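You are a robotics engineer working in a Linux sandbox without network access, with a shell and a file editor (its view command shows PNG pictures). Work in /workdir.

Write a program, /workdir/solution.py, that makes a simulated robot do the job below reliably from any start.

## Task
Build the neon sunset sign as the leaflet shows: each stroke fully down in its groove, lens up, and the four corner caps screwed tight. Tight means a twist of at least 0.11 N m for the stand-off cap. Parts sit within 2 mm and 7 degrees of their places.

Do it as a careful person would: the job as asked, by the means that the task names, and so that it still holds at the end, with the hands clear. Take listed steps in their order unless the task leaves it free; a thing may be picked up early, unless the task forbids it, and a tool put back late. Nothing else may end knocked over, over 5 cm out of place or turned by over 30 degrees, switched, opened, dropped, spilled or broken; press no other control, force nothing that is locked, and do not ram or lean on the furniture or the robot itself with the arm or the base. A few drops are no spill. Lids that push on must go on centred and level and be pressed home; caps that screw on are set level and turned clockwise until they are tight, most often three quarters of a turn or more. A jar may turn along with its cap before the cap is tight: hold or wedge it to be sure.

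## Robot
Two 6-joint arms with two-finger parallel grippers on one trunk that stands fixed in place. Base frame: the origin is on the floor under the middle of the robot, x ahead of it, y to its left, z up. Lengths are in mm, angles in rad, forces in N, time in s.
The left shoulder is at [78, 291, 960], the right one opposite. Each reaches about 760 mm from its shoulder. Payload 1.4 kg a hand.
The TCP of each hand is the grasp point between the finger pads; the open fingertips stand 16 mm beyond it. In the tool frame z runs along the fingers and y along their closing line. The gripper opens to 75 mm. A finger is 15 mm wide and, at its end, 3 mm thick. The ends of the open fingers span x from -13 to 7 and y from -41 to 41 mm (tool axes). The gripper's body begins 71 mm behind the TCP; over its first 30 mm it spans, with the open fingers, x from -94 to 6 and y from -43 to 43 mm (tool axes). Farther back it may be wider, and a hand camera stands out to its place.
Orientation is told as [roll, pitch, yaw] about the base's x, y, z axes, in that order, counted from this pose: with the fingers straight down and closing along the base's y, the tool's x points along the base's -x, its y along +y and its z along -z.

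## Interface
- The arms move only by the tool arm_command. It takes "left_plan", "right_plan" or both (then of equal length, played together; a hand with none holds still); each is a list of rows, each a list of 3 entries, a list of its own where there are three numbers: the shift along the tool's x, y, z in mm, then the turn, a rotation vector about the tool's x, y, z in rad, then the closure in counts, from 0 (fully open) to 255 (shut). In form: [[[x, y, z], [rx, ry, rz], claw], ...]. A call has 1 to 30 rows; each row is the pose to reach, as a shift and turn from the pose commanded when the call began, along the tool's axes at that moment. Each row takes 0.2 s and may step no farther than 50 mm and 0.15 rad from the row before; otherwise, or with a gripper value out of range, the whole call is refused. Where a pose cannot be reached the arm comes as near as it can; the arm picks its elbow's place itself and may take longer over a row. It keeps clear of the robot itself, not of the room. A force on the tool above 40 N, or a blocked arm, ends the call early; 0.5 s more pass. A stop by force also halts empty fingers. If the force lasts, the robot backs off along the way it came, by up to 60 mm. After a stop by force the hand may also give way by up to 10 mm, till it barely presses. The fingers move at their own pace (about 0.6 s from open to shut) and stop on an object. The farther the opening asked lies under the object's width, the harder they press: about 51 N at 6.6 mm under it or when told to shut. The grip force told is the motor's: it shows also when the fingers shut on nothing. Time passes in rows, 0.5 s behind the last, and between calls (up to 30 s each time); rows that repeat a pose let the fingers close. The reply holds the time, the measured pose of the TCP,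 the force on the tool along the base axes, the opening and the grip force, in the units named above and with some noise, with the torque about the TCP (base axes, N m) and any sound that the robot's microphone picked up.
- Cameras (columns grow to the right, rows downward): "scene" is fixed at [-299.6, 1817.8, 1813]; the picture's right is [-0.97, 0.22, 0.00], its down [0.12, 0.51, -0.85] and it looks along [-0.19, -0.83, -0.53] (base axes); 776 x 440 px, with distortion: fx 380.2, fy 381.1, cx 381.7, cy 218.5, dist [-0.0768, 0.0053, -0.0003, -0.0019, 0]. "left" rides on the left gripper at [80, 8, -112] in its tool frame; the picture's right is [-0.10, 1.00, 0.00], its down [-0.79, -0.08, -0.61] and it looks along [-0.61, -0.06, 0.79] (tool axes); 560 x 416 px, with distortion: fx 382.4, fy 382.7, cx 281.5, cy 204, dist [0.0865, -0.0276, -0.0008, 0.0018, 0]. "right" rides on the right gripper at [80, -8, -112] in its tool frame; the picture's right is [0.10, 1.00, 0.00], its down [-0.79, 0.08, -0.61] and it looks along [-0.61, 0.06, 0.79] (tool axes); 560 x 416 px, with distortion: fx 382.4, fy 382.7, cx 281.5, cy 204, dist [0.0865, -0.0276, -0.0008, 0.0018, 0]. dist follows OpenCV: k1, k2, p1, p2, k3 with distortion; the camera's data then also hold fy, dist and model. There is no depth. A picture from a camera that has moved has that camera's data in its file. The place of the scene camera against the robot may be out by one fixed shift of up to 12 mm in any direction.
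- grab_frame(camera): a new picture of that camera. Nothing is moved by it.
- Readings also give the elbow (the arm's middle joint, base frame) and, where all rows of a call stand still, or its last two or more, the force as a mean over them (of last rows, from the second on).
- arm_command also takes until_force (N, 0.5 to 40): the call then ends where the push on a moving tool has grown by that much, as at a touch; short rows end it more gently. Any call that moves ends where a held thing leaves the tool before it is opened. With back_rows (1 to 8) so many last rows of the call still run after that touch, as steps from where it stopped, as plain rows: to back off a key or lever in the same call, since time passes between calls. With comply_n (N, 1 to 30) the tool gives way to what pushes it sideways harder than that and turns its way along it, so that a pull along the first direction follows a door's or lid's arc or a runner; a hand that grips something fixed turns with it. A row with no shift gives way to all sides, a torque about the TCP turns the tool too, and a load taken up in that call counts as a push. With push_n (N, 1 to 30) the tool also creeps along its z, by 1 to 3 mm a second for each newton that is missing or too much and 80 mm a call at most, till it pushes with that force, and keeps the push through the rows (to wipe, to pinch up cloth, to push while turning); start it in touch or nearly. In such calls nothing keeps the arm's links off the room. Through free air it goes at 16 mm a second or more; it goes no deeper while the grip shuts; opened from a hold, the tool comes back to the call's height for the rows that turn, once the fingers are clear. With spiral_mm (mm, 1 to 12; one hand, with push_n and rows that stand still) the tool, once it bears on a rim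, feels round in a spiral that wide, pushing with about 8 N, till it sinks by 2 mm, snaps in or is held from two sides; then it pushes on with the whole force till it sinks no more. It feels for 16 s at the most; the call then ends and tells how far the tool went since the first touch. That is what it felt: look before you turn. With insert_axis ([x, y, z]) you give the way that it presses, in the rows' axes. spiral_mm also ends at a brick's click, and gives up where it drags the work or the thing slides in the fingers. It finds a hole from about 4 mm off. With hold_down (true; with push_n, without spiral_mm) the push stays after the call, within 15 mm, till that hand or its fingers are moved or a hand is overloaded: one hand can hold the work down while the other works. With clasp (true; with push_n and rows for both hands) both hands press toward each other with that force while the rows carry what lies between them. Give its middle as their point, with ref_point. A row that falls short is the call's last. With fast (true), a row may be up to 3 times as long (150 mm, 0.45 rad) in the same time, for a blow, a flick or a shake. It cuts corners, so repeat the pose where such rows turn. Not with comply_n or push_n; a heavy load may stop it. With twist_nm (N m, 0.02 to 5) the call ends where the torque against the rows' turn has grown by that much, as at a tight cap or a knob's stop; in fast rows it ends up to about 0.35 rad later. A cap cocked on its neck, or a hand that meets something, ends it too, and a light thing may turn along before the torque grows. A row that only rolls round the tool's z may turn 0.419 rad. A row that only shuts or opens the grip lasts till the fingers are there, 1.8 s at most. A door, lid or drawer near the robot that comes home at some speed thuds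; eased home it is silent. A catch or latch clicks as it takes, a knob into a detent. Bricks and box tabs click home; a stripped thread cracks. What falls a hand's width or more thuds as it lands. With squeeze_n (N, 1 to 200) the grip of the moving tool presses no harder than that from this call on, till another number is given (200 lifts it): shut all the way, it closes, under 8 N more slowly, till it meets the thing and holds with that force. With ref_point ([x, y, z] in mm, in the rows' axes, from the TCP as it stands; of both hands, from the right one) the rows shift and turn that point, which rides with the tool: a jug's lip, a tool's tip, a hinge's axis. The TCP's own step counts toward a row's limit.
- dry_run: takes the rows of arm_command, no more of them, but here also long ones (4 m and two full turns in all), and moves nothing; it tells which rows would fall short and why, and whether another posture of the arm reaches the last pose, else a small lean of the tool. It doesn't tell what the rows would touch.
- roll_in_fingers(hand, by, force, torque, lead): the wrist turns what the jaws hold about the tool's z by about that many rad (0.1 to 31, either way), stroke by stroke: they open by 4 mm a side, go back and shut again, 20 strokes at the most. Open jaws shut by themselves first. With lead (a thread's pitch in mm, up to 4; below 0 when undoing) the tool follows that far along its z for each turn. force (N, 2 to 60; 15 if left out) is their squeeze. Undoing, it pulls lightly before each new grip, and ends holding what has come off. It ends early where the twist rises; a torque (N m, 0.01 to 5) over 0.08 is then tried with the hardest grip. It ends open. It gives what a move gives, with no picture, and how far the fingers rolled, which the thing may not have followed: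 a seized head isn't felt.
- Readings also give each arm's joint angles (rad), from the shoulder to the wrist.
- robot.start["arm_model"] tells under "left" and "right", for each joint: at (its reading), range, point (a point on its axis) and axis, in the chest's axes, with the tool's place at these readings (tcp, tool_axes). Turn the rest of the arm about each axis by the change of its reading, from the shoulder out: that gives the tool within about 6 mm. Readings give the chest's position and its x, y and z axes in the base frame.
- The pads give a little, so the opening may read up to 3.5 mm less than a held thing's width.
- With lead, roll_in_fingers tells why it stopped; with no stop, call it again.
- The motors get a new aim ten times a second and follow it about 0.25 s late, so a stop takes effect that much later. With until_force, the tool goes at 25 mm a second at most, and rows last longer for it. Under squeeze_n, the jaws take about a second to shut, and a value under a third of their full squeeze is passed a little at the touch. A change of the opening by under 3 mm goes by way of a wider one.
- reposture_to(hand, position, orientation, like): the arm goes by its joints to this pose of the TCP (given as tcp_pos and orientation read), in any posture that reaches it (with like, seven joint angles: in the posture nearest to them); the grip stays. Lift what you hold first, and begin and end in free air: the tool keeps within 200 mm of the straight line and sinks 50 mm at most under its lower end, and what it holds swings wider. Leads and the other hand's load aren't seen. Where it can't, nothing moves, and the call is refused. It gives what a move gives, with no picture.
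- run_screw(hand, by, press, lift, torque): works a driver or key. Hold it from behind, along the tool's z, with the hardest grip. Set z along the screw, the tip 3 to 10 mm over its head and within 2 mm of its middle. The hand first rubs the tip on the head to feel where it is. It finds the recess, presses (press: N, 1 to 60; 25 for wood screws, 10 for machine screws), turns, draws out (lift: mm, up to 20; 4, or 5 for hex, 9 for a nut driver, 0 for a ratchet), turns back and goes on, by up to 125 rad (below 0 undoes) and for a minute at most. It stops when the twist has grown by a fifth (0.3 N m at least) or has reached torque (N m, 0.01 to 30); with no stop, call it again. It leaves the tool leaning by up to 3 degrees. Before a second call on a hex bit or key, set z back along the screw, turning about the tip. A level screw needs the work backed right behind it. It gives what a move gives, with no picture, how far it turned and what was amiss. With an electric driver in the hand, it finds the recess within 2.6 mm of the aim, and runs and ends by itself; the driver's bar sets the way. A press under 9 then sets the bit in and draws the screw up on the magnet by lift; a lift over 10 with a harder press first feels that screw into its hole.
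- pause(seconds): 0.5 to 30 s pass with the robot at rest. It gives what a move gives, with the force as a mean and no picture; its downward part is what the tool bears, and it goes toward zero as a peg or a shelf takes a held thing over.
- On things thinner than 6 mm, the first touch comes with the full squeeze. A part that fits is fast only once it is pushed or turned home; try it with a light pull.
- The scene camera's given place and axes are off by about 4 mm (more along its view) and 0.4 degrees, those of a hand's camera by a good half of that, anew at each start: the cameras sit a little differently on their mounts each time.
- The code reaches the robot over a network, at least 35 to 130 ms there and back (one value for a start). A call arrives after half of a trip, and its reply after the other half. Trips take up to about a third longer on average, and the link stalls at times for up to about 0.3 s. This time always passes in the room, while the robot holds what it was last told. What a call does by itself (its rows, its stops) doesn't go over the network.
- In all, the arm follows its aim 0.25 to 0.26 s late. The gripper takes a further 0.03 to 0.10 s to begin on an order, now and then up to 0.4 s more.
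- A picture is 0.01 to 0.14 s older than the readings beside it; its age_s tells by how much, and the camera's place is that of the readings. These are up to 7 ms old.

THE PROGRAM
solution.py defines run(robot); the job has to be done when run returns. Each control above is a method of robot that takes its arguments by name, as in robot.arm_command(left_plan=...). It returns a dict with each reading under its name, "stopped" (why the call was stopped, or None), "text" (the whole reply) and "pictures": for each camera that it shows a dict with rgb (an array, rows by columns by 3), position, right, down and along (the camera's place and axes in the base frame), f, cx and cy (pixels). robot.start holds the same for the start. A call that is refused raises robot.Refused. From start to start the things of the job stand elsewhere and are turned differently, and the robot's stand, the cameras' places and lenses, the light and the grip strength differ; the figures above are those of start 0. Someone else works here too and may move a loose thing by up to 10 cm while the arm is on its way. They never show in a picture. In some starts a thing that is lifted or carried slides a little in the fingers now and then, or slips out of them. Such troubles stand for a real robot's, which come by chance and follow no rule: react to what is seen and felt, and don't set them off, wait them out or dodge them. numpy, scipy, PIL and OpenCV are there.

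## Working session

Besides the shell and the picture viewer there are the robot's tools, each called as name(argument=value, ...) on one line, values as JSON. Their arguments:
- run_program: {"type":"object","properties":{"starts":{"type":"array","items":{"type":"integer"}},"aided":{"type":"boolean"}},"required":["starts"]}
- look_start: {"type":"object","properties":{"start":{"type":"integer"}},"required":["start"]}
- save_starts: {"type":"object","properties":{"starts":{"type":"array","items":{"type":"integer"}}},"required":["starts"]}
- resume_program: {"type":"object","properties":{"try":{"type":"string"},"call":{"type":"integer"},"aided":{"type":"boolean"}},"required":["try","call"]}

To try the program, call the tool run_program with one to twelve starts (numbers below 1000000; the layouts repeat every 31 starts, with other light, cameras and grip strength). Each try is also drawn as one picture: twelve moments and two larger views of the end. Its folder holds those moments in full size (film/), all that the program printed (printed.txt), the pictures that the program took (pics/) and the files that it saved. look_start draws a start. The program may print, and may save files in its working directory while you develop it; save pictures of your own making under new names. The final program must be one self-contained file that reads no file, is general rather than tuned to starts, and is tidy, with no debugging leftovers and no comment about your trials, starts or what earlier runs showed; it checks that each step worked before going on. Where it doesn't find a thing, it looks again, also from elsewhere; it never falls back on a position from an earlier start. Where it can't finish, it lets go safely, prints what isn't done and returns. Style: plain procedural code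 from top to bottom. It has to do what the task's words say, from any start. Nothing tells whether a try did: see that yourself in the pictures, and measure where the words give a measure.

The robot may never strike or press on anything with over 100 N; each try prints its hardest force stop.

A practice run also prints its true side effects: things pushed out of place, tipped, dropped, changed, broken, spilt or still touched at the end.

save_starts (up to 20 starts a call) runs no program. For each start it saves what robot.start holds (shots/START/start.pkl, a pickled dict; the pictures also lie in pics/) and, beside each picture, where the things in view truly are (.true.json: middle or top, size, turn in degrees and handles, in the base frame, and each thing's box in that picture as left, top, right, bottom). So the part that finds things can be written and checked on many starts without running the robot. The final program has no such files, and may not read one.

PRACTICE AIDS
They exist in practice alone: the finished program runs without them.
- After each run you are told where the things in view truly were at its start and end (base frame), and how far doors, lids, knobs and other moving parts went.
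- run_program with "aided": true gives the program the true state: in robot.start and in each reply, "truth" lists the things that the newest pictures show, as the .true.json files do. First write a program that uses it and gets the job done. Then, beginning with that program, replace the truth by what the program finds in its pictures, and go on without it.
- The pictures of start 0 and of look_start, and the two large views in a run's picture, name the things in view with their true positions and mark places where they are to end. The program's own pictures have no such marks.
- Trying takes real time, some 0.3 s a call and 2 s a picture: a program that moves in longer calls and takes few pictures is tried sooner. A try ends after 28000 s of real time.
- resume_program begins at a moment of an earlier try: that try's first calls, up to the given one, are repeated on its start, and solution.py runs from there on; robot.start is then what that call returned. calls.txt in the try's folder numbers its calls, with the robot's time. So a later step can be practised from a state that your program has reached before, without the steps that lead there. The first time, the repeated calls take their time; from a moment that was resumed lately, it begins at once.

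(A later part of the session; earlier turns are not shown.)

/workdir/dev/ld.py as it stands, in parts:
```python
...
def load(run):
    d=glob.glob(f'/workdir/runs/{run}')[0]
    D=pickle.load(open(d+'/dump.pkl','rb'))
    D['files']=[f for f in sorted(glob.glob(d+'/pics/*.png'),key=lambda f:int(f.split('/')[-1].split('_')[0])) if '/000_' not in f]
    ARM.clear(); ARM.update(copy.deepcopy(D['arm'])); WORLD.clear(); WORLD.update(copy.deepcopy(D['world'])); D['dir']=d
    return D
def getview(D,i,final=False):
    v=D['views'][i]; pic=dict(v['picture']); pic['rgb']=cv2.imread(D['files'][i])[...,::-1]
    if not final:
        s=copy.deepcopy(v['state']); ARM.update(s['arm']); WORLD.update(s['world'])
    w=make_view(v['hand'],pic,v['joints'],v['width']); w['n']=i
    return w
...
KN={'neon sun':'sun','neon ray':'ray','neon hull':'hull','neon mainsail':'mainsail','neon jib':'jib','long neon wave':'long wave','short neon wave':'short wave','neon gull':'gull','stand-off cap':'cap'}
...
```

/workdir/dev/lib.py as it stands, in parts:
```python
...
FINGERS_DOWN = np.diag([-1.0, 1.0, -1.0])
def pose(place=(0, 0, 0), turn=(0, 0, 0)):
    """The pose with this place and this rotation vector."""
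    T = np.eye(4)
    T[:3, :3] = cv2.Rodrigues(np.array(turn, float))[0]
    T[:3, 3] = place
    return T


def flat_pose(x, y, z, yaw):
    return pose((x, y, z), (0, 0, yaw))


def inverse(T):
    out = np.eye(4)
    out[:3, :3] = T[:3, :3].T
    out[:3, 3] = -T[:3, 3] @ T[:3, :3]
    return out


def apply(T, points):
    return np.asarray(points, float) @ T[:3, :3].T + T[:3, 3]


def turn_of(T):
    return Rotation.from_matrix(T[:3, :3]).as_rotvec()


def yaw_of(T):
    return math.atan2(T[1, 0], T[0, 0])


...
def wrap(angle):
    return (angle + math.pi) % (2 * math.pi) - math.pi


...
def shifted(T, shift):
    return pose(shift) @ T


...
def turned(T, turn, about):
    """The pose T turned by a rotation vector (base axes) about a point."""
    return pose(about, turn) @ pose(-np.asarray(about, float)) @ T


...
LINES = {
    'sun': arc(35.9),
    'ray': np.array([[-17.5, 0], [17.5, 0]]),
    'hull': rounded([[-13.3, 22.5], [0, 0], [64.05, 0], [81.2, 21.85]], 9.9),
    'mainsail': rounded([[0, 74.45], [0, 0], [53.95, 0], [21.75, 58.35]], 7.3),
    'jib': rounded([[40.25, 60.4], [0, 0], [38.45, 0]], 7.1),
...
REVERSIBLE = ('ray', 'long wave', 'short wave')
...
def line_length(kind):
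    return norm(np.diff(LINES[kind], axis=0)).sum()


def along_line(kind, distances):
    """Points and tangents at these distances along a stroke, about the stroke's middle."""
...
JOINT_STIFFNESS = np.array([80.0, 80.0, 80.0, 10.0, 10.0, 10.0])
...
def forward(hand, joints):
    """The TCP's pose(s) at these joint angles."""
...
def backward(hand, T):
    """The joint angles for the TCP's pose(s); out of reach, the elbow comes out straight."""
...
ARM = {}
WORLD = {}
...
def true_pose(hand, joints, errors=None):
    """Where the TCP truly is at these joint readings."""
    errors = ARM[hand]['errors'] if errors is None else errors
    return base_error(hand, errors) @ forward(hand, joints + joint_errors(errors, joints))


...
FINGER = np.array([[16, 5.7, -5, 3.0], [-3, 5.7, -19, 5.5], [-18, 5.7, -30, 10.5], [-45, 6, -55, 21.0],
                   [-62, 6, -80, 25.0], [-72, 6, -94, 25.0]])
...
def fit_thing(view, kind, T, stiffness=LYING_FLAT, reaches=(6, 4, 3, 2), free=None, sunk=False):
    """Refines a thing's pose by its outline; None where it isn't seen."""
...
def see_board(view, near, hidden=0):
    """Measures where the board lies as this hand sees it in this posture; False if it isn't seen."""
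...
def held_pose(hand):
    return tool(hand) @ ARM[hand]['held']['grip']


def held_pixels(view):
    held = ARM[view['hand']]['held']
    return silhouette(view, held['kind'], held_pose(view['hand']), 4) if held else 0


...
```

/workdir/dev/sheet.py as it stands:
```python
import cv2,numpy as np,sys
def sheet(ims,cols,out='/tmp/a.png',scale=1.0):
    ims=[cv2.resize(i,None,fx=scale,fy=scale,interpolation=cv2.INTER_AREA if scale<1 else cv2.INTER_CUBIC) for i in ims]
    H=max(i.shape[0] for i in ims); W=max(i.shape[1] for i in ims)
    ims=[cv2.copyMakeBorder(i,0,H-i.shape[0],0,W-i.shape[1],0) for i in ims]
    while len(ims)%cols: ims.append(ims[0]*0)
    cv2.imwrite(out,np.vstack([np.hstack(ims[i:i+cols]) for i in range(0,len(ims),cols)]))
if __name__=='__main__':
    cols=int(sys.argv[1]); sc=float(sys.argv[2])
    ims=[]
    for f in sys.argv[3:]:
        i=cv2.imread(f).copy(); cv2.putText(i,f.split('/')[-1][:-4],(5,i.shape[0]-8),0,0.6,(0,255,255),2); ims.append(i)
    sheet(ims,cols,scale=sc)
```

View /tmp/a.png

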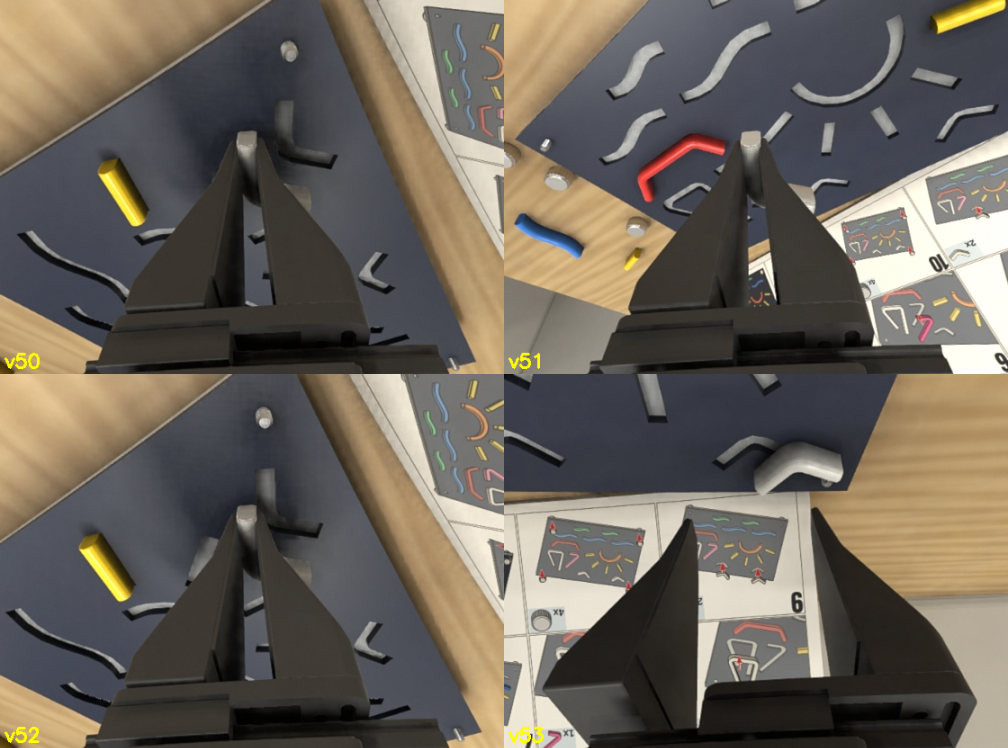

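```bash
cd /workdir/dev; cat > t.py <<'EOF'
from ld import *
D=load('017_start2')
def torques(h,r):
    T=pose(r[h+'_tcp_pos']); T[:3,:3]=Rotation.from_euler('xyz',r[h+'_orientation']).as_matrix()@FINGERS_DOWN
    j=backward(h,T); P=forward(h,j+1e-4*np.eye(6))
    J=np.array([np.r_[(p[:3,3]-T[:3,3])/1e-4/1000,turn_of(p@inverse(T))/1e-4] for p in P])
    return j,J@np.r_[r[h+'_force'],r[h+'_wrist_torque']]
for tag,r,aims in D['trace']:
    if 279<r['t']<308 or 160<r['t']<177 or 218<r['t']<231:
        h='left' if r['t']>200 else 'right'
        j,tau=torques(h,r)
        print(round(r['t'],1),j.round(2),'lag',np.degrees(backward(h,aims[h])-j).round(1),'from F',np.degrees(-tau/JOINT_STIFFNESS).round(1),np.round(r[h+'_joint angles'],2))
EOF
python3 t.py
```

```text
161.2 [0.38 0.71 1.6  0.68 1.65 1.01] lag [-0.1  1.3  1.1 -1.4  0.4 -0.2] from F [-0.   1.5  0.6 -1.7  0.3  0.3] [0.38 0.71 0.   1.6  0.68 1.65 1.01]
163.0 [0.37 0.68 1.65 0.63 1.64 1.  ] lag [-0.6  1.8  0.9  2.5  1.6 -0.5] from F [ 0.1  1.8  1.4  3.1  0.4 -0.2] [0.37 0.68 0.   1.65 0.63 1.64 1.  ]
164.8 [0.37 0.69 1.64 0.64 1.64 1.  ] lag [-0.7  1.8  1.5  3.3  2.5 -0.6] from F [-0.6  1.9  1.5  3.9  2.9 -0.9] [0.37 0.69 0.   1.64 0.64 1.64 1.  ]
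166.6 [0.37 0.68 1.65 0.64 1.64 1.  ] lag [-0.7  2.   1.4  4.1  3.2 -0.8] from F [-0.5  2.   2.   7.1  2.7 -1.1] [0.37 0.68 0.   1.65 0.64 1.64 1.  ]
168.3 [0.37 0.69 1.64 0.66 1.66 1.  ] lag [-0.9  1.8  1.7  3.6  2.8 -0.6] from F [-0.6  1.6  1.3  3.   2.4 -0.5] [0.37 0.69 0.   1.64 0.66 1.66 1.  ]
169.3 [0.37 0.69 1.64 0.63 1.65 1.  ] lag [-1.4  1.7 -1.1 -2.4  3.9 -0.2] from F [ 0.1  0.1  0.2  0.7 -0.2 -0.3] [0.37 0.7  0.   1.64 0.64 1.65 1.  ]
173.1 [0.42 0.64 1.73 0.54 1.8  1.05] lag [-0.5  1.5  0.2 -4.7  2.6  0.4] from F [-0.7  1.4  0.3 -3.5  2.4 -0.2] [0.42 0.64 0.   1.72 0.54 1.8  1.05]
175.8 [0.43 0.65 1.73 0.54 1.79 1.05] lag [ 0.   2.6  1.4  0.1 -0.1  0. ] from F [ 0.2  2.9  2.2  4.1 -0.5 -0.6] [0.43 0.65 0.   1.73 0.54 1.79 1.05]
219.4 [ 0.38  1.14  0.82  0.84  1.37 -0.5 ] lag [ 0.5  2.  -0.1  3.6 -2.6  0.7] from F [ 1.2  1.6  1.4  6.3 -2.8  0.9] [ 0.38  1.14  0.    0.82  0.84  1.37 -0.5 ]
221.3 [ 0.38  1.17  0.76  0.78  1.35 -0.5 ] lag [-0.2  1.1 -1.3  0.4 -0.5  0.1] from F [-0.2  0.5  0.4  1.3  0.5 -0.2] [ 0.38  1.17  0.    0.76  0.78  1.35 -0.5 ]
225.2 [ 0.36  0.99  1.15  0.43  1.29 -0.5 ] lag [-0.7  1.4 -0.7  0.3  0.9 -0.1] from F [-0.2 -0.1 -1.1 -8.3  1.2 -1. ] [ 0.36  0.99  0.    1.15  0.43  1.29 -0.5 ]
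227.9 [ 0.35  0.99  1.16  0.46  1.29 -0.51] lag [-0.7  3.1  1.2  5.   1.   0.7] from F [-0.3  2.   0.4 -2.7  1.   0.4] [ 0.35  0.99  0.    1.16  0.46  1.29 -0.51]
230.5 [ 0.35  0.99  1.15  0.47  1.3  -0.51] lag [-0.6  3.1  1.4  4.5  0.8  0.8] from F [ 0.3  2.7  2.   6.6 -0.4  1. ] [ 0.35  0.99  0.    1.16  0.47  1.3  -0.51]
280.5 [ 0.44  1.15  0.76  1.13  1.55 -1.66] lag [-0.4  0.3 -1.1  0.3 -0.4 -0.1] from F [  0.3  -1.   -1.9 -14.   -0.1  -2.9] [ 0.44  1.14  0.    0.76  1.13  1.55 -1.66]
284.0 [ 0.66  0.74  1.12  1.07  1.56 -0.  ] lag [-0.3 -0.6 -0.3 -0.1 -0.   0. ] from F [-0.1 -0.1  0.2  2.4  0.1  0. ] [ 0.66  0.74  0.    1.12  1.06  1.56 -0.  ]
287.9 [ 0.44  1.21  0.63  1.2   1.54 -1.69] lag [-0.6  0.3 -1.3  0.4 -0.2 -0.2] from F [  0.4  -1.6  -2.1 -14.9  -0.6  -2.8] [ 0.44  1.22  0.    0.63  1.2   1.54 -1.69]
289.4 [ 0.42  1.24  0.59  1.19  1.54 -1.7 ] lag [-0.5  0.6 -1.7  0.8 -0.3  0.1] from F [ 0.1  0.2  0.4  3.2 -0.2  0.6] [ 0.42  1.24  0.    0.59  1.19  1.54 -1.7 ]
290.9 [ 0.42  1.26  0.56  1.21  1.54 -1.7 ] lag [-0.4  0.8  0.8 -0.5 -0.9  0.2] from F [ 0.   1.1  0.6  0.9 -0.8  0.2] [ 0.42  1.26  0.    0.56  1.21  1.54 -1.7 ]
292.7 [ 0.42  1.33  0.39  1.25  1.54 -1.69] lag [-0.3  3.3 -2.2  0.3 -1.4 -0.6] from F [  0.4   0.9  -0.5 -12.6  -1.5  -2.6] [ 0.42  1.33  0.    0.39  1.26  1.54 -1.7 ]
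294.5 [ 0.42  1.28  0.6   1.2   1.54 -1.69] lag [-0.4  0.6 -2.1  0.9 -1.1  0.2] from F [-0.5  1.   1.5 10.9  0.4  1.8] [ 0.42  1.27  0.    0.61  1.2   1.54 -1.7 ]
296.4 [ 0.4   1.31  0.49  1.2   1.58 -1.7 ] lag [-0.9  1.8 -1.8  1.8  0.6  0.1] from F [ -0.1  -0.7  -1.3 -11.7   0.8  -2.3] [ 0.4   1.31  0.    0.49  1.21  1.58 -1.7 ]
300.2 [ 0.45  1.38  0.4   1.28  1.74 -1.66] lag [-0.9  5.7 -8.4  7.5 -1.   0.6] from F [-0.4  1.8  1.3  4.7 -0.1  0.8] [ 0.45  1.38  0.    0.4   1.28  1.74 -1.66]
302.8 [ 0.45  1.36  0.38  1.27  1.72 -1.66] lag [ 0.4  7.9 -8.   7.3 -4.6  0.4] from F [  0.8   3.4   0.8 -11.4  -3.8  -2.5] [ 0.46  1.36  0.    0.39  1.26  1.72 -1.66]
305.7 [ 0.46  1.38  0.41  1.27  1.75 -1.66] lag [ 0.3  7.1 -9.3  7.1 -6.6  0.4] from F [ 0.   0.8  1.2  9.9 -0.6  1.8] [ 0.46  1.37  0.    0.42  1.27  1.75 -1.66]
306.8 [ 0.46  1.36  0.41  1.26  1.75 -1.66] lag [-0.   0.8  0.   0.7  0.   0. ] from F [-0.2  1.6  1.5  8.7 -0.5  1.8] [ 0.46  1.36  0.    0.4   1.26  1.75 -1.66]
```

```bash
cd /workdir/dev; python3 -c "
import cv2
a=cv2.imread('../runs/017_start2/film/09_306s.png'); print(a.shape)
b=cv2.imread('../runs/017_start2/film/08_246s.png')
cv2.imwrite('/tmp/a.png',cv2.vconcat([a,b]))"
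```

```text
(400, 640, 3)
```

View /tmp/a.png

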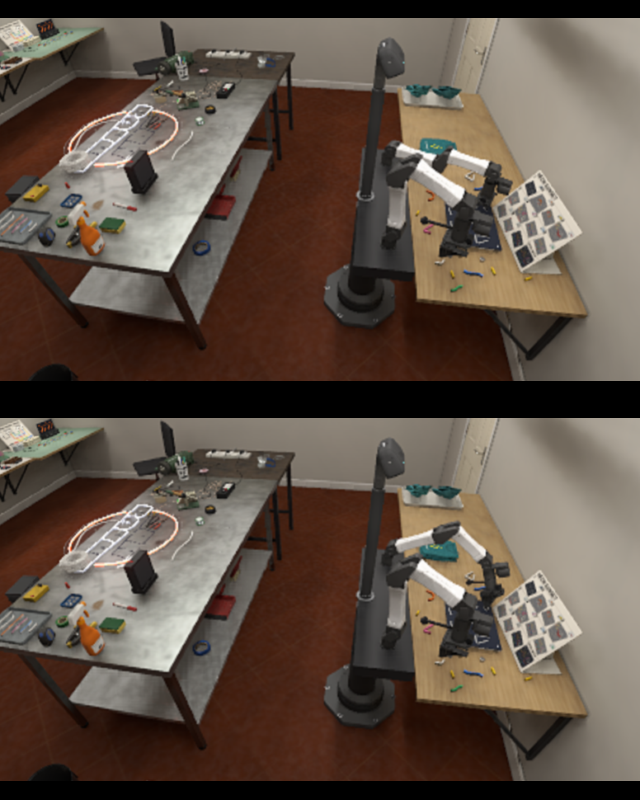

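```bash
cd /workdir/dev; cat > gerr.py <<'EOF'
from ld import *
import sys
lib.log=lambda *a:None
def jaw_aligned(kind, grip, tilt_axis=None):
    """grip: the stroke's pose in the tool's frame"""
    walls = stroke_walls[kind]
    for _ in range(2):
        pts = apply(grip, walls)
        back = np.interp(-pts[:,2], -FINGER[:,0], FINGER[:,2])
        on = (pts[:,2] < 16) & (pts[:,0] < 5.7) & (pts[:,0] > back) & (np.abs(pts[:,1]) < 12)
        if on.sum() < 4: return grip
        mid = pts[on].mean(0); up = grip[:3,2]
        angles = np.radians(np.arange(-15, 15.1, 0.25))
        ys = np.array([apply(turned(np.eye(4), a*up, mid), pts[on])[:,1] for a in angles])
        k = np.argmin(np.ptp(ys, axis=1))
        grip = shifted(turned(grip, angles[k]*up, mid), (0, -(ys[k].max()+ys[k].min())/2, 0))
    return grip
stroke_walls={}
for kind in LINES:
    L=line_length(kind); p,t=along_line(kind,np.linspace(.5,L-.5,int(L*2))); a=t[:,::-1]*[-1,1]
    stroke_walls[kind]=np.array([[*(q+s*4*n),z] for q,n in zip(p,a) for s in (1,-1) for z in (4,6,8,10,11)])
def cases(pattern):
    for r in sorted(glob.glob('/workdir/runs/'+pattern)):
        D=load(r.split('/')[-1]); first=None
        for i,V in enumerate(D['views']):
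            held=V['state']['arm'][V['hand']]['held']
            if not held or held['kind']=='cap' or V['width']>12: first=None; continue
            if first is None: first=i
            yield r.split('/')[-1],D,i,first
def truth_grip(D,i):
    v=getview(D,i); h=v['hand']; held=ARM[h]['held']; T=held_pose(h); tr=D['views'][i]['truth']
    if not tr or T[2,3]<775: return None
    b=[t for t in tr if 'board' in t['name']]; th=[t for t in tr if KN.get(t['name'])==held['kind'] and t['centre'][2]>780]
    if not b or not th or not see_board(v,T[:3,3],held_pixels(v)): return None
    B=flat_pose(*b[0]['centre'][:2],770,math.radians(b[0]['yaw'])); M=WORLD['board']@inverse(B)
    return apply(M,th[0]['centre']), math.radians(th[0]['yaw'])+yaw_of(M), true_pose(h,v['joints'])
def err(grip,tg,kind):
    c,yaw,at=tg; T=at@grip; d=wrap(yaw_of(T)-yaw)
    if kind in REVERSIBLE: d=wrap(2*d)/2
    return np.r_[at[:3,:3].T@((apply(T,[0,0,7.5])-c)*[1,1,0]),math.degrees(d)][[0,1,3]]
if __name__=='__main__':
  rows={}
  for name,D,i,first in cases('01[67]_*'):
    if i!=first+1: continue
    tg=truth_grip(D,i)
    if tg is None: continue
    v0=getview(D,first); held=copy.deepcopy(ARM[v0['hand']]['held']); kind=held['kind']; g0=held['grip']; at=true_pose(v0['hand'],v0['joints'])
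    f=fit_thing(v0,kind,at@g0,np.diag(1/np.square((3,3,.03,.001,.001,.08))),(7,5,3,2,2)); g1=inverse(at)@f['pose'] if f else g0
    ga=jaw_aligned(kind,g0)
    rows.setdefault(kind,[]).append(np.r_[err(g0,tg,kind),err(g1,tg,kind),err(ga,tg,kind),f['share'] if f else 0,v0['width']])
  for k,r in rows.items():
    r=np.array(r); print(k,len(r),'rms pre/seen/aligned',np.sqrt((r**2).mean(0))[:9].round(1).reshape(3,3).tolist(), 'mean',r.mean(0)[:9].round(1).reshape(3,3).tolist())
    if k in('gull','ray'): print(r.round(1)[:16])
EOF
python3 gerr.py
```

```text
sun 8 rms pre/seen/aligned [[1.5, 2.4, 2.6], [1.0, 2.4, 1.8], [1.5, 1.8, 2.0]] mean [[0.9, -1.0, 1.0], [-0.0, -0.6, 0.5], [1.0, -0.8, -0.3]]
ray 31 rms pre/seen/aligned [[0.9, 1.3, 0.5], [0.8, 1.2, 1.3], [0.9, 1.2, 0.5]] mean [[0.1, -0.4, 0.1], [0.1, -0.4, -0.2], [0.1, -0.3, 0.1]]
[[-0.5 -0.4  0.1 -0.5 -0.2 -0.  -0.5 -0.  -0.2  1.   6.9]
 [ 0.4 -1.5 -0.4  0.3 -1.  -2.6  0.4 -0.6 -0.4  0.8  6.7]
 [-0.6  0.4 -0.2 -0.5  0.3 -0.5 -0.6  0.5 -0.2  0.9  7.1]
 [-0.3  0.7  0.1  0.2  0.4  0.2 -0.3  0.   0.1  0.9  7.1]
 [ 0.7  0.1  0.5  1.1 -0.  -1.   0.7  0.9  0.3  1.   6.8]
 [ 1.   0.9  0.4  1.4  0.7  1.1  1.   1.   0.2  1.   6.9]
 [ 1.2  0.6  0.8  1.1  0.6  0.3  1.2  0.3  0.8  0.9  6.8]
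 [ 1.  -0.5  0.2  0.8 -0.2  0.6  1.  -0.7  0.2  0.9  7. ]
 [ 0.3 -0.   0.7  0.2  0.3  1.7  0.3 -0.5  0.7  1.   7. ]
 [-0.4 -1.5 -0.1  0.5 -0.9  0.3 -0.4 -0.8 -0.4  0.9  7.1]
 [ 1.3 -0.6 -0.2  1.1 -0.5 -0.6  1.3 -0.4 -0.2  1.   7. ]
 [-0.2 -0.4 -0.5  0.5 -0.6  0.3 -0.2 -0.6 -0.5  1.   6.8]
 [-1.5  0.1 -0.4 -1.5  0.2  1.3 -1.5 -0.2 -0.4  0.9  6.7]
 [-0.6 -1.9  0.7 -1.  -1.2  0.7 -0.6 -1.1  0.7  0.9  7.1]
 [ 0.2  1.3  0.9 -0.1  0.6  0.6  0.2  0.7  0.9  1.   6.9]
 [ 0.9  0.1  0.2  0.8  0.2  0.   0.9  0.5 -0.1  0.9  6.6]]
hull 13 rms pre/seen/aligned [[1.7, 1.4, 0.8], [1.4, 1.1, 0.8], [1.7, 1.2, 0.8]] mean [[0.0, -0.4, 0.5], [-0.0, 0.1, 0.5], [-0.0, -0.3, 0.5]]
mainsail 7 rms pre/seen/aligned [[2.4, 1.2, 0.5], [3.2, 1.1, 1.2], [2.3, 0.9, 0.4]] mean [[-2.2, 0.8, 0.3], [-2.8, 0.5, 0.5], [-2.2, 0.5, 0.2]]
jib 5 rms pre/seen/aligned [[1.5, 0.7, 0.4], [1.6, 0.5, 0.5], [1.5, 0.6, 0.4]] mean [[-0.9, 0.5, -0.3], [-1.1, 0.2, -0.2], [-0.9, 0.2, -0.3]]
long wave 20 rms pre/seen/aligned [[1.0, 1.1, 1.7], [1.2, 0.6, 0.7], [1.0, 0.7, 0.8]] mean [[-0.3, -0.2, -1.3], [-0.5, -0.0, -0.3], [-0.2, -0.1, -0.4]]
short wave 13 rms pre/seen/aligned [[0.9, 0.7, 2.0], [1.0, 0.6, 1.4], [0.9, 0.4, 0.5]] mean [[0.1, 0.1, -1.8], [-0.3, 0.1, -0.3], [0.1, 0.1, -0.1]]
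gull 13 rms pre/seen/aligned [[1.7, 0.9, 1.1], [2.0, 0.8, 1.7], [1.5, 0.9, 1.0]] mean [[-1.1, -0.2, 0.1], [-1.5, -0.1, 0.7], [-1.0, -0.2, -0.0]]
[[ 1.1 -0.1  0.3  1.   0.7 -0.3  1.   0.5  0.3  0.9  7.2]
 [-1.3 -0.4  2.  -1.4 -0.3  3.1 -1.1 -0.6  0.   0.8  7. ]
 [-0.   0.4 -0.9 -0.   0.3 -1.1  0.1  0.7  0.1  0.9  7.5]
 [-2.2  0.1  0.6 -3.  -0.3 -0.6 -2.  -0.5 -0.2  0.5  7.1]
 [-1.9  0.2  2.2 -3.5 -0.5  1.3 -1.5 -0.  -1.9  0.6  7.7]
 [-2.1 -1.1  0.1 -1.2 -1.5 -0.9 -2.1 -1.1 -0.2  0.7  6.9]
 [-0.2  0.8 -1.  -0.2  0.1 -0.5 -0.2  0.1 -0.7  0.7  7. ]
 [-1.3  0.6  0.6 -2.8  0.2  0.7 -1.4  0.5  0.6  0.7  6.8]
 [ 0.3 -0.9  0.1 -1.2 -0.4  3.5  0.3 -0.9  0.4  0.6  7.3]
 [-1.  -0.7  0.6 -1.6 -0.3  2.1 -0.9 -0.6 -1.1  0.7  7.4]
 [-0.2 -2.2 -0.9 -0.4 -1.4  0.4 -0.1 -2.  -1.1  0.4  7.2]
 [-2.3  0.2 -1.9 -2.7  1.6  2.1 -1.9  1.   1.9  0.6  7.5]
 [-3.5  1.1 -0.8 -2.7  0.8 -1.2 -3.2  0.6  1.5  0.5  7.6]]
```

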